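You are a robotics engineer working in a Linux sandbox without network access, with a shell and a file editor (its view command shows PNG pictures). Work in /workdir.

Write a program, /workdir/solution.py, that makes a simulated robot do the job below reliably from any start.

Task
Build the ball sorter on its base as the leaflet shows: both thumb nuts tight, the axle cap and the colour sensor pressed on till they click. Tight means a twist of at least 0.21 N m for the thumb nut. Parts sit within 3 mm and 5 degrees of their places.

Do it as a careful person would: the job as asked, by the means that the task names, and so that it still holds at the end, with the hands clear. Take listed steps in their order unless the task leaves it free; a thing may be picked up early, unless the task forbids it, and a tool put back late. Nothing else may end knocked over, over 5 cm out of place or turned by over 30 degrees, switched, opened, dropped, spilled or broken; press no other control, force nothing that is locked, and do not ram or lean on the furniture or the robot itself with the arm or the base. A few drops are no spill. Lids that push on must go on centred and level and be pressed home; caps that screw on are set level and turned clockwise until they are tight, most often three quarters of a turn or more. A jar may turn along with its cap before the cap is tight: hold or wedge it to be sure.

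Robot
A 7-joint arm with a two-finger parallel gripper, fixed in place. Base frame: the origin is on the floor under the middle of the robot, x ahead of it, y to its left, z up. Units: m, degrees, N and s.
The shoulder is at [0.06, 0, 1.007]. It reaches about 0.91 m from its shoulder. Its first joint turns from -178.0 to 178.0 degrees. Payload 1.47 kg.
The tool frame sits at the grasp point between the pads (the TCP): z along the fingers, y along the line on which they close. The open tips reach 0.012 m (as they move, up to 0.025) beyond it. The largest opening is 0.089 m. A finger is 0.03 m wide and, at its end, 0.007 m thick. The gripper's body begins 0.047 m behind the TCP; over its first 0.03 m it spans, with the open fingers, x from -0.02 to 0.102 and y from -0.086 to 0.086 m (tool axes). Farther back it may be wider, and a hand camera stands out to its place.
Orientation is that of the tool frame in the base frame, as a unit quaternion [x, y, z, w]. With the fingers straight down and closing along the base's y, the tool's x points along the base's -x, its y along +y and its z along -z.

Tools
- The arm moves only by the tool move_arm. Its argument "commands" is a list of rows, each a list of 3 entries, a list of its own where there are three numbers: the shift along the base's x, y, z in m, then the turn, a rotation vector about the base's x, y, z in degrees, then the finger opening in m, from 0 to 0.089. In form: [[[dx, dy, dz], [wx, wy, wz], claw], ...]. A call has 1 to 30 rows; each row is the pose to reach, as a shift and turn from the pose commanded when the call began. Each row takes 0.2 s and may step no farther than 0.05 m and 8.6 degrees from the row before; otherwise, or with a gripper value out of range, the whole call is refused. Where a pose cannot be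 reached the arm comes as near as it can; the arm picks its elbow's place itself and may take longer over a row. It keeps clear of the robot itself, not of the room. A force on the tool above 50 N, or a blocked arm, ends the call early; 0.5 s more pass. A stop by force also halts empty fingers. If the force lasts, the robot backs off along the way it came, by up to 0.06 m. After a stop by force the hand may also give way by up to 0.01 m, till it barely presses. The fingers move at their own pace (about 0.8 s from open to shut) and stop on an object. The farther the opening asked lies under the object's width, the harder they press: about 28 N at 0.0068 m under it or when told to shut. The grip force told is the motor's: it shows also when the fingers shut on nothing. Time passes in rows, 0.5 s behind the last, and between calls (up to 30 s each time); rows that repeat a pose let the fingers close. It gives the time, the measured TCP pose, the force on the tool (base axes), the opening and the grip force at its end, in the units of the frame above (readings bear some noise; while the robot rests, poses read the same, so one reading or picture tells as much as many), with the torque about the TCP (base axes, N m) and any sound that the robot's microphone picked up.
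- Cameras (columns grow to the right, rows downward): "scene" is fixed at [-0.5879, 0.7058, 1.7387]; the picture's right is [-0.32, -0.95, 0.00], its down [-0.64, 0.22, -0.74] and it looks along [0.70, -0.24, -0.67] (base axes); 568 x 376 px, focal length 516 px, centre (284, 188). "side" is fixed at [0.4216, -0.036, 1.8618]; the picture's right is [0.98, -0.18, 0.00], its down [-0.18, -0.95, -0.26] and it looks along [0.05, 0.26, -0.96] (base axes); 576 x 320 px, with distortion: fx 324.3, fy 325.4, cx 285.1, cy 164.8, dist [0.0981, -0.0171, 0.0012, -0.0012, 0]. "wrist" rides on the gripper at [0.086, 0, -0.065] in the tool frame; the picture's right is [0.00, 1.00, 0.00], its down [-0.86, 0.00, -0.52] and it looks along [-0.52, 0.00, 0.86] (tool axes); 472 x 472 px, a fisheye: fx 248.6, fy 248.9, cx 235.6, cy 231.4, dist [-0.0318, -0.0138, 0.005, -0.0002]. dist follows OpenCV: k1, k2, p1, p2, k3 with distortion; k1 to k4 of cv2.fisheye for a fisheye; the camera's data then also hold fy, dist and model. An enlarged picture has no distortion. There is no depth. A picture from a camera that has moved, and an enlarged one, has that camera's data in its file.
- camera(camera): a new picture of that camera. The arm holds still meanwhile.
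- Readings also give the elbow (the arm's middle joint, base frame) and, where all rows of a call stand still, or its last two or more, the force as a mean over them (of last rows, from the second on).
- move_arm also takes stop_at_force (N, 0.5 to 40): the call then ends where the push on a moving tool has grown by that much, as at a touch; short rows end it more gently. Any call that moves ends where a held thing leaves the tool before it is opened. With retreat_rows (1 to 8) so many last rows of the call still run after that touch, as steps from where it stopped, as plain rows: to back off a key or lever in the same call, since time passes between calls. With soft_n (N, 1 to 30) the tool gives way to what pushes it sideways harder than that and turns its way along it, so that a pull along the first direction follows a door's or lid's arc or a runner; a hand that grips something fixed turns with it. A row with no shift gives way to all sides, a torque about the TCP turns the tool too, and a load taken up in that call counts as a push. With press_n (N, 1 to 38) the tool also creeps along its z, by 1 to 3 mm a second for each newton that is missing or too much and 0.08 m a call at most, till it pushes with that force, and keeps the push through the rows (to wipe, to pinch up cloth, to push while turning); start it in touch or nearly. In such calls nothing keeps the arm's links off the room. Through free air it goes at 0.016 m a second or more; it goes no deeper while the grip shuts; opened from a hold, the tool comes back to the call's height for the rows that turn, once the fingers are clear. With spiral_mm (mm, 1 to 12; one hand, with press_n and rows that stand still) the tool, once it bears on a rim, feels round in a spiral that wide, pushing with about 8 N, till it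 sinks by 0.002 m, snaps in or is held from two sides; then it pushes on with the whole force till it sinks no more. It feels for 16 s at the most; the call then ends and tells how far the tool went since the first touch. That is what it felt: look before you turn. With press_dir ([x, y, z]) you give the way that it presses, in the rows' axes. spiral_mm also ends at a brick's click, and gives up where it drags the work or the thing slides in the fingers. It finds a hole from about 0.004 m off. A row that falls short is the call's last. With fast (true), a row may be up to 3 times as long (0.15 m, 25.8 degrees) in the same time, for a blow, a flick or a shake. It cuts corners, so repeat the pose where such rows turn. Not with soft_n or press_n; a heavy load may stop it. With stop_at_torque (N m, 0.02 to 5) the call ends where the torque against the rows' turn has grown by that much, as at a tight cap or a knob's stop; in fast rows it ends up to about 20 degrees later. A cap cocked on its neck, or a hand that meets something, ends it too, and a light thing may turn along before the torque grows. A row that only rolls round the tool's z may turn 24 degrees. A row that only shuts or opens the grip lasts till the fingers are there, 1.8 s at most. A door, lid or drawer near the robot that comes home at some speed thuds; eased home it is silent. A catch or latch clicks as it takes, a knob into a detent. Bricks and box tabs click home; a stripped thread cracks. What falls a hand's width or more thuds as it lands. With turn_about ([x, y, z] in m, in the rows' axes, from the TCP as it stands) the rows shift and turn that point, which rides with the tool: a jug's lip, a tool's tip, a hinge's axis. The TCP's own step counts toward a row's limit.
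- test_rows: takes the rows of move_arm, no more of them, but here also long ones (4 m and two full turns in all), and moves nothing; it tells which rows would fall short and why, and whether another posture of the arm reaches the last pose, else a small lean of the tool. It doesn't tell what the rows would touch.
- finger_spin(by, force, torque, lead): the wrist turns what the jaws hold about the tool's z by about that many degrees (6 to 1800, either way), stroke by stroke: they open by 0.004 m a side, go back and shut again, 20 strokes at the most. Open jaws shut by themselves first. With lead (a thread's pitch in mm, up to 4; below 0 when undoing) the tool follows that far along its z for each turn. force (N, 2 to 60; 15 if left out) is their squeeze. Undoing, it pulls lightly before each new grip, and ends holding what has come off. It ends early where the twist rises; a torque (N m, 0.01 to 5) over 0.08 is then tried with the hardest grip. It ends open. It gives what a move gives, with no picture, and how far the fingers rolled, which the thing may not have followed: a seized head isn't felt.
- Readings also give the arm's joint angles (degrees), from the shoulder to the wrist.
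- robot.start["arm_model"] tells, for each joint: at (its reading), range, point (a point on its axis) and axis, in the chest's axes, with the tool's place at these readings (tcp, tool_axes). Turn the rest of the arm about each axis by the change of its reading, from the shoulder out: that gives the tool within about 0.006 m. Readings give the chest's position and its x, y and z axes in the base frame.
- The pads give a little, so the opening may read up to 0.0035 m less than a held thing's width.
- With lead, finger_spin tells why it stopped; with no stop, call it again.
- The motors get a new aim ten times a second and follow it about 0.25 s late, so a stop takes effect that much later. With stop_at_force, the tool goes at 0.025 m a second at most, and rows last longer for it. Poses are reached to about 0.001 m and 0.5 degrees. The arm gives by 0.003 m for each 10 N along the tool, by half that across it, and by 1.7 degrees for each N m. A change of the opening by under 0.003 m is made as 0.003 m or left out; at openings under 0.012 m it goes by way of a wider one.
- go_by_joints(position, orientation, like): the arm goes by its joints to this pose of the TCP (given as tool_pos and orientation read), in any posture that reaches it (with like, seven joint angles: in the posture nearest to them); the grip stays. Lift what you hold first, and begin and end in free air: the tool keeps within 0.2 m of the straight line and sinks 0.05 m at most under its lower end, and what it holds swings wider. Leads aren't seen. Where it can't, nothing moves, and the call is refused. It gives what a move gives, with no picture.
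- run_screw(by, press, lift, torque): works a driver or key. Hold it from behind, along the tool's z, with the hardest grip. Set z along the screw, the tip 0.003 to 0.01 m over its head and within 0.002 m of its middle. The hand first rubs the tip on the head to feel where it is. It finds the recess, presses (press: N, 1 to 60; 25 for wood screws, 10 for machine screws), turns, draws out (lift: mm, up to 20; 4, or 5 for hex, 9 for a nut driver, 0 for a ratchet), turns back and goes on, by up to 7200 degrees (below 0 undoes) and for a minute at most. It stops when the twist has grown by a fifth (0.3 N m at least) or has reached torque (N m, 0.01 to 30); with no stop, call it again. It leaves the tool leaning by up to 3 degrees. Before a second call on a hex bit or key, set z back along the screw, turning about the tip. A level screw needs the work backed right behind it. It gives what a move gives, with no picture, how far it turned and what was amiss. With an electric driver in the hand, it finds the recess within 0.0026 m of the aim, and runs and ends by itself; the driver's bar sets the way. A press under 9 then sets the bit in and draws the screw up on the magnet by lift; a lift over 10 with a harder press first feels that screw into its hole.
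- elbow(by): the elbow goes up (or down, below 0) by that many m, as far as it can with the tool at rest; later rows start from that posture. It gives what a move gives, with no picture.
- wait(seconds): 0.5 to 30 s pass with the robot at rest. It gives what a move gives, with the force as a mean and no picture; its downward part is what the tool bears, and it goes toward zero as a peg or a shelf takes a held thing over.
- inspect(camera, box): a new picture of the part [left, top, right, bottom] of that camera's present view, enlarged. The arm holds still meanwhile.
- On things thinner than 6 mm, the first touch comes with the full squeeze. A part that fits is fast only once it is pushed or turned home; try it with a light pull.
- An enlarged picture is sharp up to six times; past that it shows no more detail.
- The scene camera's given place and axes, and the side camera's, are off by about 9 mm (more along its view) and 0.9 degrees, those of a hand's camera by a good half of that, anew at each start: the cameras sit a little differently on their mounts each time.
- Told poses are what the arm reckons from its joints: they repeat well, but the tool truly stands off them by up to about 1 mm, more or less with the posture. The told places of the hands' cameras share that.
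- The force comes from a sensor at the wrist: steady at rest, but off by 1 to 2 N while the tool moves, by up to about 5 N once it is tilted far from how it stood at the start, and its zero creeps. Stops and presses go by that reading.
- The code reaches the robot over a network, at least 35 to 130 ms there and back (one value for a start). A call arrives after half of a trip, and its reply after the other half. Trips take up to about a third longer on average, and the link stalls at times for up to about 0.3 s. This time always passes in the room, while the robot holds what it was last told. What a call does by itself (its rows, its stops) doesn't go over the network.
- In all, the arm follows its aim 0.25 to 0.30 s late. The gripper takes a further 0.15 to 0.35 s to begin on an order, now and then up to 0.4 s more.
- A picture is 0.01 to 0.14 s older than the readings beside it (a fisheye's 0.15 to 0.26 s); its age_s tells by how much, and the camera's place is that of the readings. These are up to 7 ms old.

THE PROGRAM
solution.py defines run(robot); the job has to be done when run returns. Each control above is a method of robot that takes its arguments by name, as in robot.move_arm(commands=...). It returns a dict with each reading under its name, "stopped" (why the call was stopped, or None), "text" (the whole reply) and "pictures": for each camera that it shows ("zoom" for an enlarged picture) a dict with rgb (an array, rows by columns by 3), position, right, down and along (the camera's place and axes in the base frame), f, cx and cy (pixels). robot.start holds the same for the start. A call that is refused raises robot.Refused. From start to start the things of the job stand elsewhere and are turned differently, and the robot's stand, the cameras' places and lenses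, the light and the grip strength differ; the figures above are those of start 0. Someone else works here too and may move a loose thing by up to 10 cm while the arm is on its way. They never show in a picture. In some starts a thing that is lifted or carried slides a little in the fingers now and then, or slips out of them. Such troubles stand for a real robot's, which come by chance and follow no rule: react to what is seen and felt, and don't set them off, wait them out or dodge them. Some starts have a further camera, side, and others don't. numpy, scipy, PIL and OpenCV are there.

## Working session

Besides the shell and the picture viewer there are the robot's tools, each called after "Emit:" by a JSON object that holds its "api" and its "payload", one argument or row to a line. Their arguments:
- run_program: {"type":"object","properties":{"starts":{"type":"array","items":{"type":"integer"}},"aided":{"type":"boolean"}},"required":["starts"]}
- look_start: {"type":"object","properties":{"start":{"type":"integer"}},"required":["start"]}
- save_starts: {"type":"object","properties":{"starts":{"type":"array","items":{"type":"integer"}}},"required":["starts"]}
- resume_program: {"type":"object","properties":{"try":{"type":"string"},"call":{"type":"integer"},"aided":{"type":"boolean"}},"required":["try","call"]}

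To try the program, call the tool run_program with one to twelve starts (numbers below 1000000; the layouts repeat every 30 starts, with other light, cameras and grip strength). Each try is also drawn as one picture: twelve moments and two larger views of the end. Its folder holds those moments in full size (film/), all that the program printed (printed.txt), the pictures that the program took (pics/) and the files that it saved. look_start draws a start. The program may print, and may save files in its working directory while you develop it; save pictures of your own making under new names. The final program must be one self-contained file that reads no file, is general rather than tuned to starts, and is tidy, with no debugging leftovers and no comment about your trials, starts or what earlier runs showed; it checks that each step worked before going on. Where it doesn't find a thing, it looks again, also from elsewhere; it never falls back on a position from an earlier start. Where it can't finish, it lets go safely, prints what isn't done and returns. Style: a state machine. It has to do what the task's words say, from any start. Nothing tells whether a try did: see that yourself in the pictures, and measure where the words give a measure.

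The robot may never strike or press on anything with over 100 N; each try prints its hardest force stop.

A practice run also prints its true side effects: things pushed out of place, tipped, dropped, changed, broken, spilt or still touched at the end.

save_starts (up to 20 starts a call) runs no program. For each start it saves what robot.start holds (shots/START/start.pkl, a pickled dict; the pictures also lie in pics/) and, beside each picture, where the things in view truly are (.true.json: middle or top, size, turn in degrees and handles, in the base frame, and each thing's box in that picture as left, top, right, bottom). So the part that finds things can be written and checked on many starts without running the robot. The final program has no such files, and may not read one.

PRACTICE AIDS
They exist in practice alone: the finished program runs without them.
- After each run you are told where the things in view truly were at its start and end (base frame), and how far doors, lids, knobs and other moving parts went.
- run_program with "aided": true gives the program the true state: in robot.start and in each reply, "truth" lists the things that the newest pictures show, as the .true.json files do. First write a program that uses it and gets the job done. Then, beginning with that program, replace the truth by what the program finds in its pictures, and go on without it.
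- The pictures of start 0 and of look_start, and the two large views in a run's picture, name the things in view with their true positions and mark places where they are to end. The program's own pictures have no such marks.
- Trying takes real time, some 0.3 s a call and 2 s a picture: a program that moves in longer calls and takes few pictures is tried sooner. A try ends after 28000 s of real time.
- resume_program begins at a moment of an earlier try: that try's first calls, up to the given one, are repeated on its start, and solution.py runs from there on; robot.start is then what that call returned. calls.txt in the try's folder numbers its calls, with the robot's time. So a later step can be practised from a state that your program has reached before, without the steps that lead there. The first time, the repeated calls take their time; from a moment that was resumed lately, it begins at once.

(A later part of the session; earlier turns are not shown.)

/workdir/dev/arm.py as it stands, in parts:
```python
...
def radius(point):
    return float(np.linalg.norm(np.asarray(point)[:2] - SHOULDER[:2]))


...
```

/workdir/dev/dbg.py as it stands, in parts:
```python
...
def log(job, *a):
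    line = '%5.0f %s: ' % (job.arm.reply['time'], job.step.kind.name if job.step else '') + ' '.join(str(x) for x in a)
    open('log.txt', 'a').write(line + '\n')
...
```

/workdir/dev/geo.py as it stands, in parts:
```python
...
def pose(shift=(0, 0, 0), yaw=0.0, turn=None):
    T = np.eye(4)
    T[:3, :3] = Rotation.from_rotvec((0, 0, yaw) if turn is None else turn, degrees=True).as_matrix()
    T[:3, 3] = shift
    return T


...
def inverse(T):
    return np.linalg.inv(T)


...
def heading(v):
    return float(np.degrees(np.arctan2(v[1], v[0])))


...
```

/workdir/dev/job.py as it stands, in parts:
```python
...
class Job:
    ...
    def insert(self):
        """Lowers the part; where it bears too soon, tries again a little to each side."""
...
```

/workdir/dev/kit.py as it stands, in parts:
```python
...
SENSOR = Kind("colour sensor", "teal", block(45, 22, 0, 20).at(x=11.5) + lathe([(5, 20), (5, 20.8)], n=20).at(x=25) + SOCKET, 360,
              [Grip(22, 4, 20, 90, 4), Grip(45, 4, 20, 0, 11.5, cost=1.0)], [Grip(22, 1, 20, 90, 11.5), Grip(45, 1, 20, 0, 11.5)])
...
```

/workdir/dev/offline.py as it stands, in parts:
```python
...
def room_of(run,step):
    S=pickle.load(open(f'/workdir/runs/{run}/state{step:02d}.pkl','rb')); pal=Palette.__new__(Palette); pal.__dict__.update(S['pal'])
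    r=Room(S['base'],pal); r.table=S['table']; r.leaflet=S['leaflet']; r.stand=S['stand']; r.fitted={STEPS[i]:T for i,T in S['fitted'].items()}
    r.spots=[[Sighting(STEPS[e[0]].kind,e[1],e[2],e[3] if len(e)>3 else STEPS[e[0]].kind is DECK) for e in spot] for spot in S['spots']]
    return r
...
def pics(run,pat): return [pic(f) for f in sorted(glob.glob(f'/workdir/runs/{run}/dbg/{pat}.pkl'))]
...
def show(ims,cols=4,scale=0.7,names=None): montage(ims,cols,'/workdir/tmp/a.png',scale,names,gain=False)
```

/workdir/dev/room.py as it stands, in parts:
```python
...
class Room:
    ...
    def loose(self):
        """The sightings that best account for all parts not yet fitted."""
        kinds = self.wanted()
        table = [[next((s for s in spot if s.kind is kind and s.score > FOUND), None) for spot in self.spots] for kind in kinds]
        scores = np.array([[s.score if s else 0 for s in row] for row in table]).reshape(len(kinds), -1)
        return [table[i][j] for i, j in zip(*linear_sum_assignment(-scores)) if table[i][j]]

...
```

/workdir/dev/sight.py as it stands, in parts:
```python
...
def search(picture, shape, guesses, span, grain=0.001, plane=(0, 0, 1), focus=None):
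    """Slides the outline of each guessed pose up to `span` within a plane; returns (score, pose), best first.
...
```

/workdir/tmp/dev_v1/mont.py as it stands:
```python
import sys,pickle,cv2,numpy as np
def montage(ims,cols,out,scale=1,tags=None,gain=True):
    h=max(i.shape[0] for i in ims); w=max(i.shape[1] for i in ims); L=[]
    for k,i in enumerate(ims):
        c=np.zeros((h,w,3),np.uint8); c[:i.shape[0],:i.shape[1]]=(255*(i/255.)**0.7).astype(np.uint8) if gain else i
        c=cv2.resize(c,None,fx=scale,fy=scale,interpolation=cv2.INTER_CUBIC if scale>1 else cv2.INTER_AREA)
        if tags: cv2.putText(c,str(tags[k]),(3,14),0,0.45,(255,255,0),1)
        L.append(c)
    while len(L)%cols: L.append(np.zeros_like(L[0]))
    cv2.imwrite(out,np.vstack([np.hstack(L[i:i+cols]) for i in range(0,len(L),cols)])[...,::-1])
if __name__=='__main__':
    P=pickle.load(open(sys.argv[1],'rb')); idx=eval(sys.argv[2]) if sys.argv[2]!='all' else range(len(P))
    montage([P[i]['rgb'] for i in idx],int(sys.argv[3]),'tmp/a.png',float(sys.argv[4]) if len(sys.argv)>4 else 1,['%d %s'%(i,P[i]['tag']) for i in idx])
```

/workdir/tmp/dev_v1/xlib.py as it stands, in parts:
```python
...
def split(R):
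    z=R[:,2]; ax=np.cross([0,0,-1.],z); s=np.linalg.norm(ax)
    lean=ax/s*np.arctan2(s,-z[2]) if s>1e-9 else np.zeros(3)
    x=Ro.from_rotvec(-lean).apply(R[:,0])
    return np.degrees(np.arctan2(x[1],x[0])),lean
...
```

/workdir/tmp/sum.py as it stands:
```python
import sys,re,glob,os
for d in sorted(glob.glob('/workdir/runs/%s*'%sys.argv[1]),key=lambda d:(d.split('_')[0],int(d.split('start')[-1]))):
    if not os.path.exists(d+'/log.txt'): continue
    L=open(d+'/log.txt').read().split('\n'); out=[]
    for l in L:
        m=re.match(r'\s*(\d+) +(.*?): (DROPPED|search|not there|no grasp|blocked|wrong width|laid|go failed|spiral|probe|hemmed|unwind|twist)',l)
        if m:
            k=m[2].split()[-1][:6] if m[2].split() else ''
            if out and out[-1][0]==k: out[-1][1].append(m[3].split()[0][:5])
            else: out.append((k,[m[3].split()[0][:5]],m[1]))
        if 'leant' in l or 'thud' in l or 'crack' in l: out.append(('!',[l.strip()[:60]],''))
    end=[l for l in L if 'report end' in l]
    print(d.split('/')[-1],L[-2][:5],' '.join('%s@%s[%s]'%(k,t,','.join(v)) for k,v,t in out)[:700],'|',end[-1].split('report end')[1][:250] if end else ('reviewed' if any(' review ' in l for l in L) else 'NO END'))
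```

Emit:
{"api": "run_program", "payload": {
  "starts": [3,11,13,19,17,22,24,25],
  "aided": true
}}

```text
start 3: the program ran to its end; ended at 1652 s after 669 calls; force stops 0; side effects: none; picture: runs/030_start3/film.png
truly, at the start (base frame, m): motor middle [0.387, 0.407, 0.763], turned -102.0 degrees; small gear middle [0.302, 0.366, 0.75], turned 160.0 degrees; large gear middle [0.235, 0.562, 0.761], turned 158.0 degrees; chute middle [0.427, 0.152, 0.769], turned 167.0 degrees; catch cup middle [0.734, -0.097, 0.754], turned -119.0 degrees; chute middle [0.265, 0.478, 0.769], turned 15.0 degrees; catch cup middle [0.715, 0.05, 0.754], turned 50.0 degrees; chute middle [0.616, 0.445, 0.769], turned -94.0 degrees; catch cup middle [0.656, -0.003, 0.754], turned -131.0 degrees; pillar middle [0.207, 0.385, 0.771], turned 73.0 degrees; pillar middle [0.338, 0.507, 0.771], turned -143.0 degrees; deck plate middle [0.861, 0.145, 0.765], turned -38.0 degrees; pocket disc middle [0.48, 0.557, 0.754], turned 119.0 degrees; feed tube middle [0.756, -0.025, 0.763], turned 119.0 degrees; hopper middle [0.139, 0.476, 0.761], turned 31.0 degrees; sensor bracket middle [0.378, 0.688, 0.76], turned -58.0 degrees
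truly, at the end (base frame, m): motor middle [0.586, 0.345, 0.775], turned -135.0 degrees; small gear middle [0.586, 0.345, 0.791], turned 138.0 degrees; large gear middle [0.555, 0.315, 0.802], turned 116.0 degrees; chute middle [0.488, 0.32, 0.781], turned 175.0 degrees; catch cup middle [0.431, 0.326, 0.766], turned -125.0 degrees; chute middle [0.508, 0.267, 0.781], turned -135.0 degrees; catch cup middle [0.467, 0.227, 0.766], turned 80.0 degrees; chute middle [0.561, 0.248, 0.781], turned -85.0 degrees; catch cup middle [0.567, 0.191, 0.766], turned -51.0 degrees; pillar middle [0.486, 0.384, 0.783], turned 43.0 degrees; pillar middle [0.625, 0.245, 0.783], turned -164.0 degrees; deck plate middle [0.562, 0.322, 0.825], turned -45.0 degrees; pocket disc middle [0.556, 0.315, 0.837], turned 125.0 degrees; feed tube middle [0.565, 0.372, 0.845], turned -100.0 degrees; hopper middle [0.562, 0.355, 0.877], turned -9.0 degrees; sensor bracket middle [0.627, 0.327, 0.842], turned -170.0 degrees

start 11: the program ran to its end; ended at 1509 s after 641 calls; force stops 0; side effects: none; picture: runs/030_start11/film.png
truly, at the start (base frame, m): motor middle [0.282, 0.341, 0.763], turned -79.0 degrees; small gear middle [0.406, 0.181, 0.75], turned -28.0 degrees; large gear middle [0.192, 0.589, 0.761], turned -21.0 degrees; chute middle [0.362, 0.75, 0.769], turned 30.0 degrees; catch cup middle [0.714, -0.066, 0.754], turned -161.0 degrees; chute middle [0.296, 0.278, 0.769], turned -131.0 degrees; catch cup middle [0.809, -0.052, 0.754], turned -101.0 degrees; chute middle [0.326, 0.448, 0.769], turned -173.0 degrees; catch cup middle [0.658, -0.001, 0.754], turned 9.0 degrees; pillar middle [0.269, 0.484, 0.771], turned -107.0 degrees; pillar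 middle [0.4, 0.499, 0.771], turned 177.0 degrees; deck plate middle [0.848, 0.205, 0.765], turned -41.0 degrees; pocket disc middle [0.495, 0.545, 0.754], turned -46.0 degrees; feed tube middle [0.664, 0.093, 0.763], turned -141.0 degrees; hopper middle [0.406, 0.628, 0.761], turned -152.0 degrees; sensor bracket middle [0.28, 0.592, 0.76], turned 142.0 degrees
truly, at the end (base frame, m): motor middle [0.585, 0.345, 0.775], turned -135.0 degrees; small gear middle [0.585, 0.345, 0.791], turned -10.0 degrees; large gear middle [0.555, 0.315, 0.802], turned -64.0 degrees; chute middle [0.487, 0.32, 0.781], turned 175.0 degrees; catch cup middle [0.431, 0.325, 0.766], turned -151.0 degrees; chute middle [0.507, 0.267, 0.781], turned -135.0 degrees; catch cup middle [0.467, 0.226, 0.766], turned -56.0 degrees; chute middle [0.561, 0.247, 0.781], turned -85.0 degrees; catch cup middle [0.566, 0.191, 0.766], turned 89.0 degrees; pillar middle [0.485, 0.384, 0.783], turned -121.0 degrees; pillar middle [0.625, 0.245, 0.783], turned 147.0 degrees; deck plate middle [0.561, 0.321, 0.825], turned -45.0 degrees; pocket disc middle [0.555, 0.315, 0.837], turned -55.0 degrees; feed tube middle [0.564, 0.372, 0.845], turned -100.0 degrees; hopper middle [0.561, 0.355, 0.877], turned -177.0 degrees; sensor bracket middle [0.625, 0.327, 0.842], turned -170.0 degrees

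start 13: the program ran to its end; ended at 1480 s after 589 calls; force stops 0; side effects: none; picture: runs/030_start13/film.png
truly, at the start (base frame, m): motor middle [0.347, 0.101, 0.763], turned 90.0 degrees; small gear middle [0.414, 0.359, 0.75], turned -18.0 degrees; large gear middle [0.325, 0.173, 0.761], turned 150.0 degrees; chute middle [0.379, 0.46, 0.769], turned 99.0 degrees; catch cup middle [0.415, -0.512, 0.754], turned 97.0 degrees; chute middle [0.463, 0.254, 0.769], turned 96.0 degrees; catch cup middle [0.473, -0.258, 0.754], turned 7.0 degrees; chute middle [0.546, 0.265, 0.769], turned 71.0 degrees; catch cup middle [0.386, -0.387, 0.754], turned -111.0 degrees; pillar middle [0.414, 0.151, 0.771], turned 84.0 degrees; pillar middle [0.333, 0.362, 0.771], turned -25.0 degrees; deck plate middle [0.597, -0.411, 0.765], turned 3.0 degrees; pocket disc middle [0.586, 0.15, 0.754], turned -85.0 degrees; feed tube middle [0.397, -0.271, 0.763], turned -157.0 degrees; hopper middle [0.675, -0.021, 0.761], turned -111.0 degrees; sensor bracket middle [0.629, -0.209, 0.76], turned -173.0 degrees
truly, at the end (base frame, m): motor middle [0.557, -0.07, 0.775], turned 90.0 degrees; small gear middle [0.557, -0.071, 0.791], turned -73.0 degrees; large gear middle [0.515, -0.07, 0.802], turned 112.0 degrees; chute middle [0.471, -0.018, 0.781], turned 130.0 degrees; catch cup middle [0.435, 0.025, 0.766], turned 122.0 degrees; chute middle [0.448, -0.07, 0.781], turned -180.0 degrees; catch cup middle [0.39, -0.071, 0.766], turned 22.0 degrees; chute middle [0.471, -0.122, 0.781], turned -130.0 degrees; catch cup middle [0.435, -0.166, 0.766], turned -35.0 degrees; pillar middle [0.516, 0.028, 0.783], turned 53.0 degrees; pillar middle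 [0.516, -0.169, 0.783], turned -100.0 degrees; deck plate middle [0.526, -0.07, 0.825], turned -90.0 degrees; pocket disc middle [0.515, -0.07, 0.837], turned -100.0 degrees; feed tube middle [0.563, -0.037, 0.845], turned -145.0 degrees; hopper middle [0.55, -0.046, 0.877], turned -67.0 degrees; sensor bracket middle [0.575, -0.112, 0.842], turned 145.0 degrees

start 19: the program ran to its end; ended at 1262 s after 518 calls; force stops 0; side effects: none; picture: runs/030_start19/film.png
truly, at the start (base frame, m): motor middle [0.704, 0.191, 0.763], turned 36.0 degrees; small gear middle [0.399, 0.004, 0.75], turned 24.0 degrees; large gear middle [0.438, 0.252, 0.761], turned 57.0 degrees; chute middle [0.453, 0.065, 0.769], turned 169.0 degrees; catch cup middle [0.496, -0.449, 0.754], turned 55.0 degrees; chute middle [0.544, 0.169, 0.769], turned 86.0 degrees; catch cup middle [0.417, -0.234, 0.754], turned -12.0 degrees; chute middle [0.628, 0.256, 0.769], turned 86.0 degrees; catch cup middle [0.421, -0.313, 0.754], turned 175.0 degrees; pillar middle [0.485, 0.119, 0.771], turned -17.0 degrees; pillar middle [0.428, 0.178, 0.771], turned 125.0 degrees; deck plate middle [0.715, -0.421, 0.765], turned -99.0 degrees; pocket disc middle [0.654, 0.092, 0.754], turned -86.0 degrees; feed tube middle [0.539, -0.559, 0.763], turned 159.0 degrees; hopper middle [0.78, 0.179, 0.761], turned 174.0 degrees; sensor bracket middle [0.737, -0.013, 0.76], turned 15.0 degrees
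truly, at the end (base frame, m): motor middle [0.658, -0.12, 0.775], turned 0.0 degrees; small gear middle [0.658, -0.12, 0.791], turned 18.0 degrees; large gear middle [0.615, -0.12, 0.802], turned 14.0 degrees; chute middle [0.572, -0.069, 0.781], turned 130.0 degrees; catch cup middle [0.535, -0.024, 0.766], turned 65.0 degrees; chute middle [0.548, -0.12, 0.781], turned 180.0 degrees; catch cup middle [0.491, -0.12, 0.766], turned -12.0 degrees; chute middle [0.572, -0.172, 0.781], turned -130.0 degrees; catch cup middle [0.534, -0.216, 0.766], turned -105.0 degrees; pillar middle [0.615, -0.218, 0.783], turned -48.0 degrees; pillar middle [0.616, -0.022, 0.783], turned 96.0 degrees; deck plate middle [0.626, -0.121, 0.825], turned -90.0 degrees; pocket disc middle [0.615, -0.12, 0.837], turned -100.0 degrees; feed tube middle [0.663, -0.087, 0.845], turned -145.0 degrees; hopper middle [0.649, -0.097, 0.877], turned 149.0 degrees; sensor bracket middle [0.675, -0.163, 0.842], turned 145.0 degrees

start 17: the program ran to its end; ended at 1511 s after 640 calls; force stops 0; side effects: none; picture: runs/030_start17/film.png
truly, at the start (base frame, m): motor middle [0.302, 0.283, 0.763], turned 164.0 degrees; small gear middle [0.321, 0.512, 0.75], turned -100.0 degrees; large gear middle [0.162, 0.404, 0.761], turned 75.0 degrees; chute middle [0.242, 0.743, 0.769], turned 38.0 degrees; catch cup middle [0.636, 0.146, 0.754], turned -40.0 degrees; chute middle [0.503, 0.546, 0.769], turned 41.0 degrees; catch cup middle [0.359, 0.171, 0.754], turned 180.0 degrees; chute middle [0.05, 0.551, 0.769], turned 96.0 degrees; catch cup middle [0.663, 0.04, 0.754], turned -164.0 degrees; pillar middle [0.409, 0.477, 0.771], turned -73.0 degrees; pillar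 middle [0.282, 0.441, 0.771], turned 11.0 degrees; deck plate middle [0.884, 0.179, 0.763], turned 33.0 degrees; pocket disc middle [0.403, 0.6, 0.754], turned 135.0 degrees; feed tube middle [0.695, -0.07, 0.763], turned -154.0 degrees; hopper middle [0.373, 0.771, 0.761], turned 110.0 degrees; sensor bracket middle [0.578, 0.458, 0.76], turned -67.0 degrees
truly, at the end (base frame, m): motor middle [0.55, 0.38, 0.775], turned 135.0 degrees; small gear middle [0.55, 0.38, 0.791], turned -132.0 degrees; large gear middle [0.52, 0.35, 0.802], turned 26.0 degrees; chute middle [0.453, 0.356, 0.781], turned 178.0 degrees; catch cup middle [0.395, 0.361, 0.766], turned -45.0 degrees; chute middle [0.472, 0.302, 0.781], turned -135.0 degrees; catch cup middle [0.432, 0.262, 0.766], turned 179.0 degrees; chute middle [0.525, 0.283, 0.781], turned -85.0 degrees; catch cup middle [0.53, 0.226, 0.766], turned -85.0 degrees; pillar middle [0.589, 0.281, 0.783], turned -103.0 degrees; pillar middle [0.451, 0.42, 0.783], turned 20.0 degrees; deck plate middle [0.302, 0.421, 0.759], turned 173.0 degrees; pocket disc middle [0.403, 0.6, 0.754], turned 135.0 degrees; feed tube middle [0.695, -0.07, 0.763], turned -154.0 degrees; hopper middle [0.373, 0.771, 0.761], turned 110.0 degrees; sensor bracket middle [0.578, 0.458, 0.76], turned -67.0 degrees
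Stopped: no try at it succeeded
Not done: deck plate, thumb nut, thumb nut, pocket disc, axle cap, sensor bracket, colour sensor, feed tube, hopper

start 22: the program ran to its end; ended at 1326 s after 539 calls; force stops 0; side effects: none; picture: runs/030_start22/film.png
truly, at the start (base frame, m): motor middle [0.177, 0.377, 0.763], turned 95.0 degrees; small gear middle [0.085, 0.566, 0.75], turned 173.0 degrees; large gear middle [0.175, 0.467, 0.761], turned -46.0 degrees; chute middle [0.228, 0.567, 0.769], turned -167.0 degrees; catch cup middle [0.753, -0.129, 0.754], turned -70.0 degrees; chute middle [0.174, 0.638, 0.769], turned -66.0 degrees; catch cup middle [0.634, -0.042, 0.754], turned -73.0 degrees; chute middle [0.313, 0.438, 0.769], turned 120.0 degrees; catch cup middle [0.545, -0.024, 0.754], turned -55.0 degrees; pillar middle [0.155, 0.542, 0.771], turned 73.0 degrees; pillar middle [0.285, 0.7, 0.771], turned 174.0 degrees; deck plate middle [0.844, 0.137, 0.763], turned 36.0 degrees; pocket disc middle [0.387, 0.532, 0.754], turned -51.0 degrees; feed tube middle [0.606, 0.046, 0.763], turned -97.0 degrees; hopper middle [0.4, 0.695, 0.761], turned -170.0 degrees; sensor bracket middle [0.704, 0.267, 0.76], turned -162.0 degrees
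truly, at the end (base frame, m): motor middle [0.515, 0.345, 0.775], turned 45.0 degrees; small gear middle [0.515, 0.345, 0.791], turned 123.0 degrees; large gear middle [0.485, 0.315, 0.802], turned -88.0 degrees; chute middle [0.417, 0.321, 0.781], turned 175.0 degrees; catch cup middle [0.36, 0.326, 0.766], turned -66.0 degrees; chute middle [0.437, 0.267, 0.781], turned -135.0 degrees; catch cup middle [0.396, 0.226, 0.766], turned -45.0 degrees; chute middle [0.491, 0.247, 0.781], turned -85.0 degrees; catch cup middle [0.496, 0.19, 0.766], turned 25.0 degrees; pillar middle [0.415, 0.384, 0.783], turned 43.0 degrees; pillar middle [0.554, 0.245, 0.783], turned 131.0 degrees; deck plate middle [0.491, 0.322, 0.825], turned -45.0 degrees; pocket disc middle [0.484, 0.315, 0.837], turned -55.0 degrees; feed tube middle [0.495, 0.372, 0.845], turned -100.0 degrees; hopper middle [0.492, 0.355, 0.877], turned 165.0 degrees; sensor bracket middle [0.556, 0.327, 0.842], turned -170.0 degrees

start 24: the program ran to its end; ended at 1283 s after 515 calls; force stops 0; side effects: none; picture: runs/030_start24/film.png
truly, at the start (base frame, m): motor middle [0.206, 0.418, 0.763], turned 72.0 degrees; small gear middle [0.057, 0.432, 0.75], turned 132.0 degrees; large gear middle [0.054, 0.553, 0.761], turned -18.0 degrees; chute middle [0.272, 0.51, 0.769], turned 135.0 degrees; catch cup middle [0.569, 0.04, 0.754], turned -150.0 degrees; chute middle [0.204, 0.325, 0.769], turned 120.0 degrees; catch cup middle [0.692, -0.077, 0.754], turned 118.0 degrees; chute middle [0.132, 0.728, 0.769], turned 178.0 degrees; catch cup middle [0.733, 0.054, 0.754], turned -55.0 degrees; pillar middle [0.15, 0.506, 0.771], turned 117.0 degrees; pillar middle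 [0.149, 0.399, 0.771], turned -31.0 degrees; deck plate middle [0.794, 0.277, 0.765], turned 52.0 degrees; pocket disc middle [0.344, 0.585, 0.754], turned 104.0 degrees; feed tube middle [0.657, 0.304, 0.763], turned -138.0 degrees; hopper middle [0.215, 0.652, 0.761], turned 78.0 degrees; sensor bracket middle [0.204, 0.539, 0.76], turned -163.0 degrees
truly, at the end (base frame, m): motor middle [0.479, 0.38, 0.775], turned 45.0 degrees; small gear middle [0.479, 0.38, 0.791], turned 77.0 degrees; large gear middle [0.449, 0.35, 0.802], turned -64.0 degrees; chute middle [0.382, 0.356, 0.781], turned 175.0 degrees; catch cup middle [0.325, 0.361, 0.766], turned -139.0 degrees; chute middle [0.401, 0.302, 0.781], turned -135.0 degrees; catch cup middle [0.361, 0.262, 0.766], turned 162.0 degrees; chute middle [0.455, 0.283, 0.781], turned -85.0 degrees; catch cup middle [0.46, 0.226, 0.766], turned 26.0 degrees; pillar middle [0.518, 0.281, 0.783], turned 73.0 degrees; pillar middle [0.38, 0.419, 0.783], turned -45.0 degrees; deck plate middle [0.456, 0.357, 0.825], turned -45.0 degrees; pocket disc middle [0.449, 0.35, 0.837], turned 125.0 degrees; feed tube middle [0.459, 0.407, 0.845], turned -100.0 degrees; hopper middle [0.456, 0.391, 0.877], turned 52.0 degrees; sensor bracket middle [0.52, 0.362, 0.842], turned -170.0 degrees

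start 25: the program ran to its end; ended at 1589 s after 608 calls; force stops 0; side effects: none; picture: runs/030_start25/film.png
truly, at the start (base frame, m): motor middle [0.287, 0.36, 0.763], turned 44.0 degrees; small gear middle [0.207, 0.399, 0.75], turned -100.0 degrees; large gear middle [0.244, 0.736, 0.761], turned 38.0 degrees; chute middle [0.318, 0.258, 0.769], turned 168.0 degrees; catch cup middle [0.751, -0.074, 0.754], turned 119.0 degrees; chute middle [0.313, 0.55, 0.769], turned 150.0 degrees; catch cup middle [0.582, 0.096, 0.754], turned -2.0 degrees; chute middle [0.363, 0.488, 0.769], turned -169.0 degrees; catch cup middle [0.703, 0.088, 0.754], turned 137.0 degrees; pillar middle [0.169, 0.58, 0.771], turned -165.0 degrees; pillar middle [0.111, 0.467, 0.771], turned -147.0 degrees; deck plate middle [0.846, 0.213, 0.764], turned 29.0 degrees; pocket disc middle [0.447, 0.599, 0.754], turned 160.0 degrees; feed tube middle [0.682, 0.266, 0.763], turned 101.0 degrees; hopper middle [0.261, 0.466, 0.761], turned -162.0 degrees; sensor bracket middle [0.543, 0.487, 0.76], turned 171.0 degrees
truly, at the end (base frame, m): motor middle [0.55, 0.38, 0.775], turned 45.0 degrees; small gear middle [0.55, 0.38, 0.791], turned -131.0 degrees; large gear middle [0.519, 0.35, 0.802], turned -7.0 degrees; chute middle [0.453, 0.356, 0.781], turned 175.0 degrees; catch cup middle [0.396, 0.361, 0.766], turned 128.0 degrees; chute middle [0.472, 0.302, 0.781], turned -135.0 degrees; catch cup middle [0.432, 0.262, 0.766], turned 13.0 degrees; chute middle [0.525, 0.283, 0.781], turned -85.0 degrees; catch cup middle [0.53, 0.226, 0.766], turned -158.0 degrees; pillar middle [0.589, 0.281, 0.783], turned 149.0 degrees; pillar middle [0.451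, 0.419, 0.783], turned 168.0 degrees; deck plate middle [0.527, 0.357, 0.825], turned -45.0 degrees; pocket disc middle [0.52, 0.35, 0.837], turned 125.0 degrees; feed tube middle [0.682, 0.266, 0.763], turned 101.0 degrees; hopper middle [0.261, 0.466, 0.761], turned -162.0 degrees; sensor bracket middle [0.592, 0.363, 0.842], turned -170.0 degrees
Stopped: no try at it succeeded
Not done: colour sensor, feed tube, hopper
```

```bash
cd /workdir; python3 tmp/sum.py 030 | cut -c1-600; grep "deck" runs/030_start17/log.txt | cut -c1-200 | head -24; grep "colour sensor" runs/030_start25/log.txt | cut -c1-200 | head -24
```

```text
030_start3  1649 motor@152[probe] chute@349[unwin,unwin,searc,unwin] plate@692[hemme,laid,probe,probe,probe,probe,probe,probe,spira] cap@1260[not,probe] tube@1475[unwin,unwin,searc] |  hopper [1.2, -0.5, 0.0] t0 y1
030_start11  1505 @27[unwin] motor@152[probe] chute@361[probe,probe,probe,probe,probe,probe,spira] disc@1050[DROPP,searc] cap@1140[DROPP,searc,block,DROPP,searc] |  hopper [1.1, -0.9, 0.0] t0 y13
030_start13  1475 @78[unwin] motor@165[probe] chute@312[unwin] plate@628[probe,probe,probe,probe,probe,probe,spira] nut@878[DROPP,searc] cap@1196[probe] hopper@1386[DROPP,searc] |  small gear [0.7, -1.1, -0.0] t0 y17; green cup [1.1, -0.6, -0.0] t0 y22
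030_start17  1501 motor@149[probe,probe,probe,probe,probe] gear@241[not] chute@317[unwin,laid] plate@693[searc,laid,unwin,not,laid,unwin,laid,unwin,laid] !@[1000    ! heard: thud] plate@1025[not,unwin,laid] !@[1105    ! heard: thud] plate@1130[not,unwin,laid,unwin,not,laid,not,laid,DROPP,searc] | NO END
030_start19  1257 motor@152[probe] gear@165[unwin] chute@368[probe] cup@409[probe] nut@600[unwin] |  
030_start22  1322 @75[unwin] motor@158[probe,probe,probe,probe,probe] cup@464[probe] plate@623[probe,probe,probe,probe] cap@1113[probe] bracke@1166[probe] |  hopper [1.1, 0.7, 0.0] t0 y-5
030_start24  1279 motor@157[probe] gear@220[unwin] |  
030_start25  1570 @26[unwin] motor@139[not,probe] sensor@1100[no,wrong,no,no,no,no,no,no,no,no,no,no,no,no,no,no] | NO END
  634 deck plate: at [0.882 0.18  0.764] tilt 6 free [('deck plate', 0.49)] TRUE d [2.4, -0.5, -0.8] tilt 6
  634 deck plate: grasp deck plate direct w 44 cost 6.2 lean 18 roll 27
  642 deck plate: pre (-0.0 -0.9 0.0 | 0.0 -0.0 -0.1) sup 0.63 J [-7.4, 60.0, 27.2, 58.5, -18.8, 49.3, -18.3]
  655 deck plate: held (0.0 0.2 1.1 | 0.0 0.3 -0.3) sup 0.55 0.65 TRUE d [2.0, 0.6, 0.2] tilt 1
  662 deck plate: insert entry 47.0 (-0.3 -0.7 -0.1 | 0.3 0.8 -0.0) F [-0.1, 1.4, 1.3] stopped in row 26: t base (0.0 -0.5 0.2 | 0.0 0.0 -0.0) 0.66
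  665 deck plate: verify (0.0 -0.0 0.0 | 0.0 0.0 -0.1) sup 0.33 TRUE d [4.0, 1.3, 3.2] tilt 12
  693 deck plate: search [(array([0.524, 0.355, 0.814]), 168, True, 0.57)]
  740 deck plate: at [0.524 0.355 0.814] tilt 168 free [('deck plate', 0.59)] TRUE d [4.1, 2.8, 14.9] tilt 12
  740 deck plate: grasp deck plate  w 44 cost 29.2 lean 30 roll -75
  753 deck plate: pre (-0.7 0.2 -0.0 | -0.0 -0.0 -0.1) sup 0.59 J [29.1, 51.0, -17.2, 55.4, 32.4, 99.0, 62.1]
  768 deck plate: laid deck plate tilt 90 lean 60 (0.3 0.3 -0.5 | -0.0 0.2 -0.3) 
  781 deck plate: unwind [97.9, 38.6, -56.4, 61.4, 30.6, 95.8, -15.4]
  800 deck plate: not there
  832 deck plate: at [0.154 0.514 0.746] tilt 173 free [('deck plate', 0.61)] TRUE d [2.5, 1.0, 0.4] tilt 173
  832 deck plate: grasp deck plate  w 44 cost 30.6 lean 31 roll 48
  860 deck plate: pre (-0.5 0.7 0.1 | 0.0 -0.0 0.3) sup 0.64 J [81.7, 39.5, 22.5, 90.1, -41.1, 76.5, -25.0]
  875 deck plate: laid deck plate tilt 90 lean 60 (0.7 0.4 -0.6 | -0.1 -0.1 -0.3) 
  878 deck plate: unwind [26.6, 36.1, 55.2, 79.6, 29.5, 90.7, -102.5]
  903 deck plate: at [0.071 0.555 0.856] tilt 90 free [('deck plate', 0.38)] TRUE d [2.1, 1.4, -0.2] tilt 90
  903 deck plate: grasp deck plate  w 44 cost 12.0 lean 24 roll 87
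  922 deck plate: pre (0.0 0.8 -0.4 | -0.1 0.0 -0.0) sup 0.70 J [84.2, 16.6, 18.2, 89.3, -28.4, 82.1, -70.9]
  937 deck plate: laid deck plate tilt 6 lean 60 (0.5 0.4 -0.1 | 0.2 0.4 -0.0) 
  955 deck plate: unwind [52.0, 18.5, 56.3, 104.2, -24.1, 66.8, -82.1]
  966 deck plate: at [0.072 0.553 0.736] tilt 179 free [('deck plate', 0.45)] TRUE d [2.4, 1.7, 14.6] tilt 0
 1100 colour sensor: at [0.605 0.454 0.75 ] tilt 0  [('colour sensor', 0.68)] 
 1100 colour sensor: no grasp
 1120 colour sensor: at [0.606 0.454 0.75 ] tilt 0  [('colour sensor', 0.65)] 
 1120 colour sensor: grasp colour sensor direct w 45 cost 15.1 lean 22 roll -46
 1135 colour sensor: pre (0.2 0.1 0.0 | 0.0 0.0 -0.0) sup 0.80 J [48.8, 59.9, -4.3, 53.5, -19.9, 66.8, 52.9]
 1140 colour sensor: wrong width 0.0000 (2.4 -0.1 -4.7 | -0.2 0.1 -0.1)
 1162 colour sensor: at [0.619 0.431 0.75 ] tilt 0  [('colour sensor', 0.64)] 
 1162 colour sensor: no grasp
 1192 colour sensor: at [0.619 0.43  0.75 ] tilt 0  [('colour sensor', 0.58)] 
 1192 colour sensor: no grasp
 1224 colour sensor: at [0.619 0.431 0.75 ] tilt 0  [('colour sensor', 0.45)] 
 1224 colour sensor: no grasp
 1256 colour sensor: at [0.619 0.431 0.75 ] tilt 0  [('colour sensor', 0.4)] 
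 1256 colour sensor: no grasp
 1288 colour sensor: at [0.619 0.431 0.75 ] tilt 0  [('colour sensor', 0.6)] 
 1288 colour sensor: no grasp
 1320 colour sensor: at [0.619 0.431 0.75 ] tilt 0  [('colour sensor', 0.57)] 
 1320 colour sensor: no grasp
 1351 colour sensor: at [0.619 0.431 0.75 ] tilt 0  [('colour sensor', 0.6)] 
 1351 colour sensor: no grasp
 1383 colour sensor: at [0.619 0.431 0.75 ] tilt 0  [('colour sensor', 0.57)] 
 1383 colour sensor: no grasp
 1414 colour sensor: at [0.619 0.431 0.75 ] tilt 0  [('colour sensor', 0.6)] 
 1414 colour sensor: no grasp
```

```bash
cd /workdir && ls runs/030_start17/dbg/*deck*.jpg | head -12 | xargs -n1 basename | tr '\n' ' '; cat dev/show.py; python3 - <<'E'
import sys; sys.path.insert(0,'dev')
from offline import *
for k in (0,11,17):
    r=room_of('030_start25',k)
    s=next(s for s in r.loose() if s.kind is SENSOR); T=inverse(r.base)@s.pose
    print(k,(inverse(r.base)@pose(s.middle))[:3,3].round(3),heading(T[:,0]),radius(s.middle),(inverse(r.base)@r.leaflet)[:3,3].round(3),heading((inverse(r.base)@r.leaflet)[:,0]))
P=pics('030_start17','*deckplate_[hvs]*')[:8]
show([(255*(p.rgb/255.)**0.7).astype(np.uint8) for p in P],4,0.85,[p.name for p in P])
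E
```

```text
078_deckplate_locate.jpg 079_deckplate_locate.jpg 080_deckplate_pregrasp.jpg 081_deckplate_held.jpg 082_deckplate_hover.jpg 083_deckplate_verify.jpg 084_deckplate_search.jpg 085_deckplate_search.jpg 086_deckplate_hunt.jpg 087_deckplate_hunt.jpg 088_deckplate_hunt.jpg 089_deckplate_locate.jpg import sys,glob,cv2,os
sys.path.insert(0,'/workdir/dev')
from mont import montage
run=sys.argv[1]; fs=[]
for pat in sys.argv[2].split(','): fs+=sorted(glob.glob(f'/workdir/runs/{run}/dbg/*{pat}*.jpg'))
fs=fs[:int(sys.argv[5]) if len(sys.argv)>5 else 12]
montage([cv2.imread(f)[...,::-1] for f in fs],int(sys.argv[3]) if len(sys.argv)>3 else 4,'/workdir/tmp/a.png',float(sys.argv[4]) if len(sys.argv)>4 else 0.7,[os.path.basename(f)[:-4] for f in fs],gain=False)
0 [-0.013  0.135 -0.002] 139.67987511973527 0.7101993393087743 [-0.054  0.222 -0.012] 1.9907329096687514
11 [-0.013  0.136 -0.001] 139.68341127533074 0.7101993393087743 [-0.054  0.223 -0.012] 1.9942690652642314
17 [-0.013  0.135 -0.002] 138.97273494593097 0.7099754607696893 [-0.055  0.222 -0.012] 2.1042011077827856
```

View /workdir/tmp/a.png

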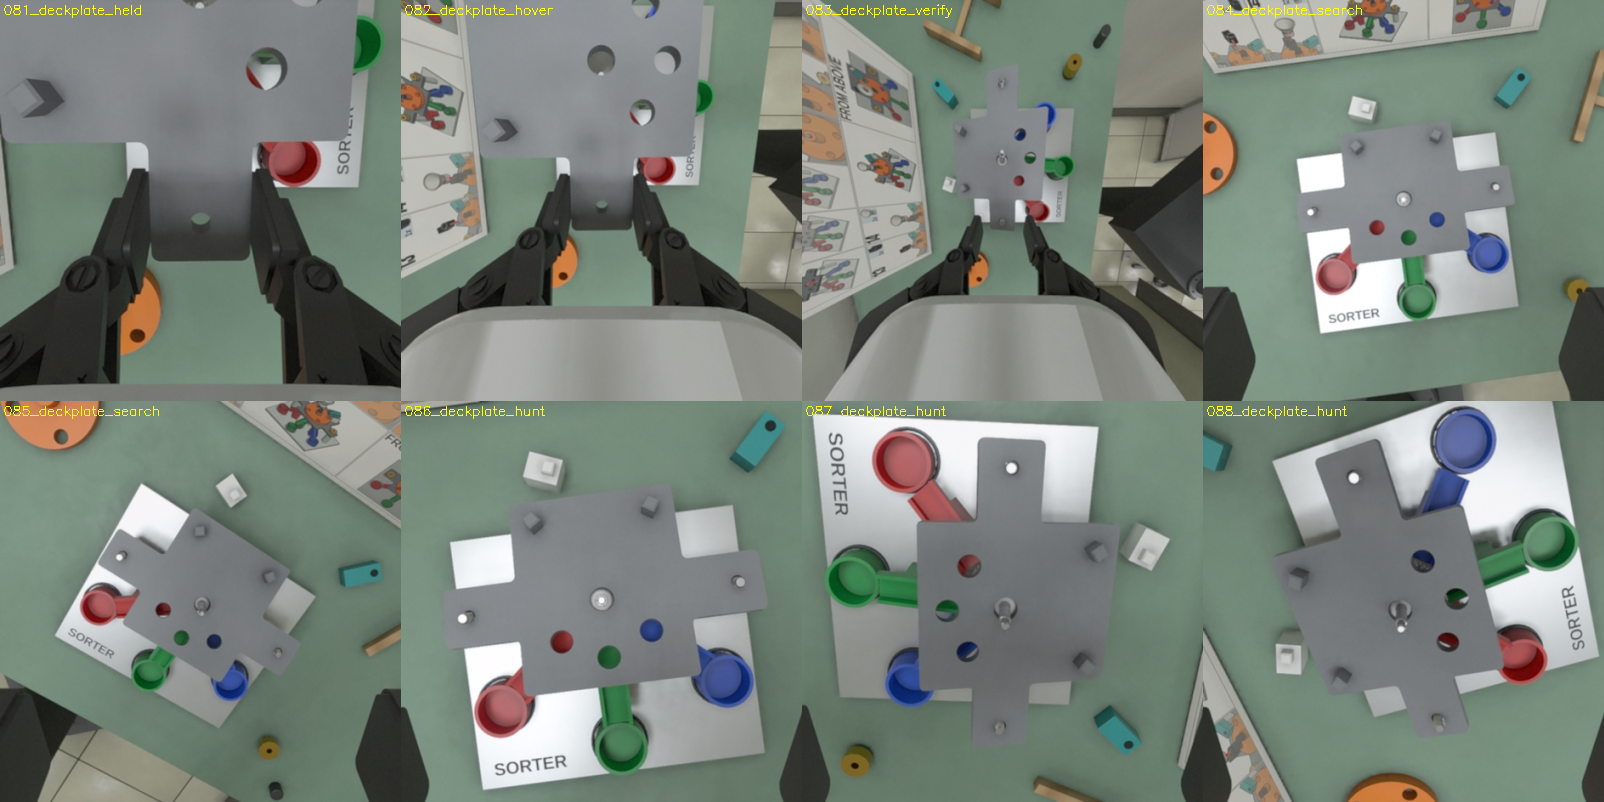

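```bash
cd /workdir && for d in runs/030* runs/022_start{15,10,9} runs/020* runs/021*; do grep -E "deck plate: (grasp|insert|probe|spiral|verify|held)" $d/log.txt | python3 -c "
import sys,re
o=[]
for l in sys.stdin:
    l=l.split('deck plate: ')[1]
    if l.startswith('grasp'): o.append('G'+l.split('lean')[1].strip().replace(' roll ','/'))
    elif l.startswith('verify'): o.append('V'+re.search(r'sup (\S+)',l)[1])
    else:
        m=re.search(r'\((\S+) (\S+) (\S+) \| (\S+) (\S+) (\S+)\)',l)
        o.append(l[0]+(''.join(l.split()[1:3]) if l[0]=='p' else '')+(':%s,%s,%s'%m.group(1,2,3) if l[0]!='h' else ':%s,%s,%s|%s,%s,%s'%m.groups()))
print('$d'[5:],' '.join(o)[:420])
"; done
```

```text
030_start11 G24/-70 h:0.8,-0.4,0.0|-0.0,-0.1,-0.4 i:-0.6,-0.9,0.4 V0.63
030_start13 G0/46 h:0.2,0.1,-0.7|0.1,0.2,-0.3 i:-0.3,-1.2,-8.7 p-10:-1.2,0.4,-8.6 p10:-0.5,0.3,-8.5 p01:-0.4,-0.7,-8.4 p0-1:-0.3,0.3,-8.8 p-20:-0.4,-0.1,-8.6 p20:-0.4,0.5,-8.6 s:-0.9,-0.9,-0.2 h:-0.1,-0.1,-0.0|-0.0,-0.0,0.1 V0.73
030_start17 G18/27 h:0.0,0.2,1.1|0.0,0.3,-0.3 i:-0.3,-0.7,-0.1 V0.33 G30/-75 G31/48 G24/87 G18/-74 G18/-81 G60/-104 G18/-81 G9/87 h:-2.3,0.3,0.6|-0.1,4.8,0.1 G18/61
030_start19 G24/-82 h:-0.3,0.8,-0.1|0.0,0.5,0.1 i:0.1,0.1,0.6 V0.67
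030_start22 G15/34 h:-0.4,1.0,0.0|-0.0,0.0,-0.1 i:6.5,-0.0,-22.7 p-10:5.1,0.0,-22.4 p10:8.2,-1.2,-23.2 p01:6.1,-0.0,-22.0 p0-1:-0.3,0.2,-0.3 V0.60
030_start24 G2/36 h:0.5,-0.4,-0.0|0.0,-0.0,0.1 i:0.0,-0.7,-0.0 V0.70
030_start25 G10/17 h:-0.2,0.3,-0.1|0.0,0.3,0.0 i:-0.4,-0.2,-0.8 V0.73
030_start3 G8/13 G16/-58 h:0.2,0.5,0.1|0.0,-0.1,-0.5 i:2.0,-0.4,-8.1 p-10:1.7,-0.4,-8.1 p10:1.9,0.2,-8.2 p01:1.7,-1.0,-8.0 p0-1:2.1,0.2,-8.1 p-20:1.9,0.1,-8.0 p20:2.0,-0.1,-8.2 s:-2.5,-1.2,-0.3 h:0.3,0.1,-0.0|0.1,-1.9,0.5 V0.70
022_start15 G24/-67 h:-1.7,0.3,-0.1|0.1,0.8,-0.3 i:2.7,-0.7,-7.9 p-10:-0.5,-0.3,-0.5 V0.69
022_start10 G6/22 h:-0.5,0.7,0.1|-0.1,-0.1,0.0 i:-0.6,0.4,0.5 V0.65
022_start9 G8/-1 h:0.1,0.0,0.1|0.0,-0.1,0.2 i:-0.6,0.1,0.1 V0.61
020_start10 G6/22 h:-0.1,0.6,0.1|-0.0,0.2,0.2 i:-0.4,0.7,0.4 V0.65
020_start13 G0/45 h:-0.3,0.5,-0.1|-0.1,0.6,0.1 i:0.2,-1.0,-23.5 s:-0.7,1.2,0.8 V0.72
020_start2 G16/-61 h:-0.5,0.7,-0.0|0.0,-0.8,-0.1 i:0.1,-0.6,0.3 V0.71
020_start26 G18/-65 G0/47 h:-1.3,-0.1,0.0|-0.0,-0.2,0.2 i:0.4,-0.2,0.8 V0.71
020_start28 G39/45 h:0.9,0.2,0.0|0.1,-0.3,-0.2 i:4.4,-0.9,-5.9 s:-2.1,-0.7,-1.0 V0.62
020_start7 G34/-5 h:0.4,-0.0,0.0|0.1,-0.4,-0.5 i:16.0,-0.8,-18.2 s:-0.8,-1.6,-2.3 V0.60
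021_start18 
021_start26 
```

```bash
cd /workdir && python3 - <<'E'
import re,glob
for f in sorted(glob.glob('runs/030*/log.txt')+glob.glob('runs/022*/log.txt')):
    L=open(f).read().split('\n'); o=[]
    for i,l in enumerate(L):
        if 'insert entry' in l and 'deck' not in l:
            j=i+1
            while 'probe' in L[j] or 'twist' in L[j] or '  ! ' in L[j]: j+=1
            P=[x for x in L[i+1:j] if 'probe' in x]
            if P:
                g=lambda x:','.join(re.search(r'\((\S+) (\S+) (\S+) \|',x).groups())
                o.append('%s[%s n%d->%s]'%(l.split(':')[0].split()[-1],g(l),len(P),g(P[-1])))
    print(f.split('/')[1],' '.join(o))
E
grep -E "chute" runs/030_start3/log.txt | sed -n 7,22p | cut -c1-190; grep -E "feed" runs/030_start3/log.txt | cut -c1-190 | head -14;  grep -E "^ +(3[4-9].|40.) .*chute" runs/030_start11/log.txt | cut -c1-170 | head -14
```

```text
022_start10 motor[0.4,-0.3,-7.6 n1->-0.1,0.2,-0.2] cup[-0.1,0.1,-2.0 n1->-0.1,0.4,0.2]
022_start11 motor[-1.1,-0.1,-5.6 n5->-1.2,0.1,1.2]
022_start13 motor[0.1,-0.3,-6.7 n1->-0.1,0.1,-0.4]
022_start15 motor[-0.2,0.3,-6.5 n1->-0.3,-0.2,0.4] chute[-1.4,-0.2,-12.3 n5->-2.2,-0.1,0.5] sensor[0.4,0.0,-7.8 n1->-0.5,-0.2,-1.9]
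022_start3 motor[-0.4,0.5,-6.5 n1->-0.1,-0.2,0.1] nut[0.2,-0.3,-6.6 n1->-1.0,-0.9,-0.1]
022_start9 motor[-0.1,0.4,-6.1 n1->-0.4,-0.1,-0.1] nut[0.3,0.2,-6.0 n1->-1.1,0.1,0.0] cap[0.4,0.1,-6.1 n1->-0.8,-0.1,0.9]
030_start11 motor[-0.3,0.4,-6.5 n1->-0.5,-0.1,-0.1] chute[0.1,0.6,-2.7 n6->-0.0,0.7,-3.0]
030_start13 motor[0.4,0.1,-7.0 n1->-0.6,-0.0,-0.2] cap[-0.1,-0.3,-6.6 n1->-0.9,-0.4,0.6]
030_start17 motor[-0.7,0.1,-5.8 n5->-1.2,0.1,1.0]
030_start19 motor[-0.1,0.0,-7.1 n1->-0.2,-0.5,0.3] chute[-0.8,0.1,-11.7 n1->-0.7,0.4,0.5] cup[-0.9,-0.0,-1.6 n1->-0.3,-0.2,-1.5]
030_start22 motor[0.4,-0.0,-7.3 n5->-1.7,-0.2,1.5] cup[-0.0,0.1,-2.6 n1->-0.2,-0.3,0.0] cap[1.0,0.5,-6.7 n1->-1.2,0.0,1.4] bracket[-0.3,-0.9,-11.9 n1->-0.5,-0.3,-0.2]
030_start24 motor[0.2,0.2,-6.9 n1->-0.2,0.2,-0.6]
030_start25 motor[-0.3,-0.1,-6.5 n1->-0.7,0.1,-0.3]
030_start3 motor[-0.1,0.1,-7.0 n1->-0.3,0.2,-0.2] cap[3.7,-0.7,-3.2 n1->-3.9,-0.9,2.0]
  349 green chute: unwind [-4.8, 6.4, 75.4, 103.6, 25.5, 66.7, -80.4]
  363 green chute: unwind [45.8, 10.3, -60.0, 97.9, 41.2, 75.2, -89.9]
  373 green chute: search [(array([0.265, 0.477, 0.769]), 0, False, 0.73)]
  409 green chute: unwind [17.8, 19.8, 61.2, 116.8, -29.4, 56.2, -82.3]
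  421 green chute: at [0.265 0.477 0.769] tilt 0  [('green chute', 0.56)] TRUE d [-0.0, 1.1, -0.1] tilt 0
  421 green chute: grasp green chute direct w 24 cost 2.7 lean 0 roll 128
  441 green chute: pre (-0.5 0.7 0.0 | 0.0 0.0 0.1) sup 0.80 J [42.9, 20.1, 25.4, 114.9, -11.5, 47.4, -120.0]
  454 green chute: held (-2.0 0.6 -0.1 | -0.1 -0.1 -0.1) sup 0.80 0.81 TRUE d [0.9, 1.8, -0.2] tilt 0
  461 green chute: insert entry 15.0 (0.3 0.2 0.1 | 0.0 -0.1 -0.1) F [-0.2, 0.1, 0.4] stopped in row 22: t base (-0.0 0.2 0.5 | 0.0 0.0 0.0) 0.70
  465 green chute: verify (-0.4 0.4 0.0 | 0.0 0.0 0.1) sup 0.62 TRUE d [0.4, 1.4, 0.0] tilt 0
  472 blue chute: at [0.616 0.443 0.769] tilt 0  [('blue chute', 0.7)] TRUE d [-0.3, 1.7, -0.1] tilt 0
  472 blue chute: grasp blue chute direct w 24 cost 3.8 lean 8 roll 50
  478 blue chute: pre (-0.3 0.1 0.0 | 0.0 0.0 0.0) sup 0.77 J [31.3, 53.0, 9.8, 60.1, -2.4, 61.9, -47.8]
  490 blue chute: held (0.1 0.5 0.0 | -0.0 -0.1 0.1) sup 0.83 0.83 TRUE d [0.1, 1.1, -0.5] tilt 0
  496 blue chute: insert entry 15.0 (0.3 0.7 -0.1 | -0.1 -0.0 -0.1) F [-0.4, -0.3, 0.8] stopped in row 20: t base (-0.4 0.3 -0.0 | 0.0 0.0 0.0) 0.69
  500 blue chute: verify (-0.6 0.0 0.0 | 0.0 0.0 0.1) sup 0.66 TRUE d [0.4, 1.3, -0.1] tilt 0
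 1475 feed tube: unwind [0.7, 5.2, 68.9, 103.1, 26.8, 67.6, -81.4]
 1489 feed tube: unwind [46.3, 9.6, -60.0, 98.4, 40.6, 74.4, -89.4]
 1498 feed tube: search [(array([ 0.755, -0.027,  0.763]), 0, False, 0.64)]
 1540 feed tube: at [ 0.756 -0.027  0.763] tilt 0  [('feed tube', 0.49)] TRUE d [0.3, 1.7, -0.1] tilt 0
 1540 feed tube: grasp feed tube direct w 22 cost 2.7 lean 8 roll -60
 1556 feed tube: pre (0.6 0.2 0.0 | 0.0 0.0 -0.0) sup 0.85 J [16.0, 57.6, -31.9, 59.9, 21.7, 64.2, 50.5]
 1569 feed tube: held (-1.6 0.7 -0.1 | 0.0 -0.3 0.0) sup 0.76 0.78 TRUE d [0.2, 1.4, 0.4] tilt 0
 1577 feed tube: insert entry 15.0 (0.1 0.9 0.2 | 0.0 0.1 -0.1) F [-0.3, 0.1, 0.9] stopped in row 23: t base (0.1 -0.1 -0.4 | 0.0 0.0 -0.0) 0.68
 1580 feed tube: verify (-0.5 -0.3 0.0 | 0.0 0.0 0.2) sup 0.71 TRUE d [-0.3, 1.4, -0.3] tilt 0
 1580 feed tube: report  feed tube [-0.5, -0.7, -0.0] t0 y0
 1645 hopper: report  feed tube [0.5, -0.5, -0.0] t0 y-0; hopper [1.2, -0.5, 0.0] t0 y1
 1649 : review feed tube 116 0.50 0.73
  340 blue chute: pre (0.1 0.0 0.0 | 0.0 0.0 0.0) sup 0.76 J [42.4, 19.4, 17.9, 114.8, -7.8, 47.1, 57.7]
  351 blue chute: held (-0.1 -0.5 -0.1 | 0.1 -0.1 -0.1) sup 0.75 0.76 TRUE d [0.3, 1.3, 0.3] tilt 0
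  357 blue chute: insert entry 15.0 (0.1 0.6 -2.7 | 0.1 -0.1 0.1) F [-0.2, -0.1, -0.1] stopped in row 17: t base (0.2 0.1 0.5 | 0.0 0.0 0.1) 0.61
  361 blue chute: probe -1 0 (-0.3 0.0 -2.8 | 0.1 0.2 -0.4)
  365 blue chute: probe 1 0 (0.4 0.3 -2.9 | 0.1 0.1 0.1)
  369 blue chute: probe 0 1 (0.1 -0.6 -2.8 | -0.2 0.0 0.1)
  373 blue chute: probe 0 -1 (-0.0 0.6 -2.7 | 0.2 -0.0 0.1)
  377 blue chute: probe -2 0 (-0.2 -0.1 -2.7 | 0.0 0.3 -0.5)
  381 blue chute: probe 2 0 (-0.0 0.7 -3.0 | 0.0 -0.2 0.3)
  398 blue chute: spiral (0.6 -0.7 -3.0 | -0.3 -1.1 0.6)
  398 blue chute: held (2.6 0.1 0.0 | -0.0 -0.3 -0.0) sup 0.65 0.73 TRUE d [0.5, -1.2, -2.2] tilt 3
  402 blue chute: held (-2.2 -0.2 2.4 | -0.0 -1.0 -0.1) sup 0.48 0.80 TRUE d [0.4, 1.2, -0.4] tilt 1
  408 blue chute: insert entry 15.0 (-0.0 0.5 -0.1 | 0.1 -0.1 0.3) F [-0.4, 0.7, 0.6] stopped in row 20: t base (0.1 -0.3 -0.2 | 0.0 0.0 -0.1) 0.62
```

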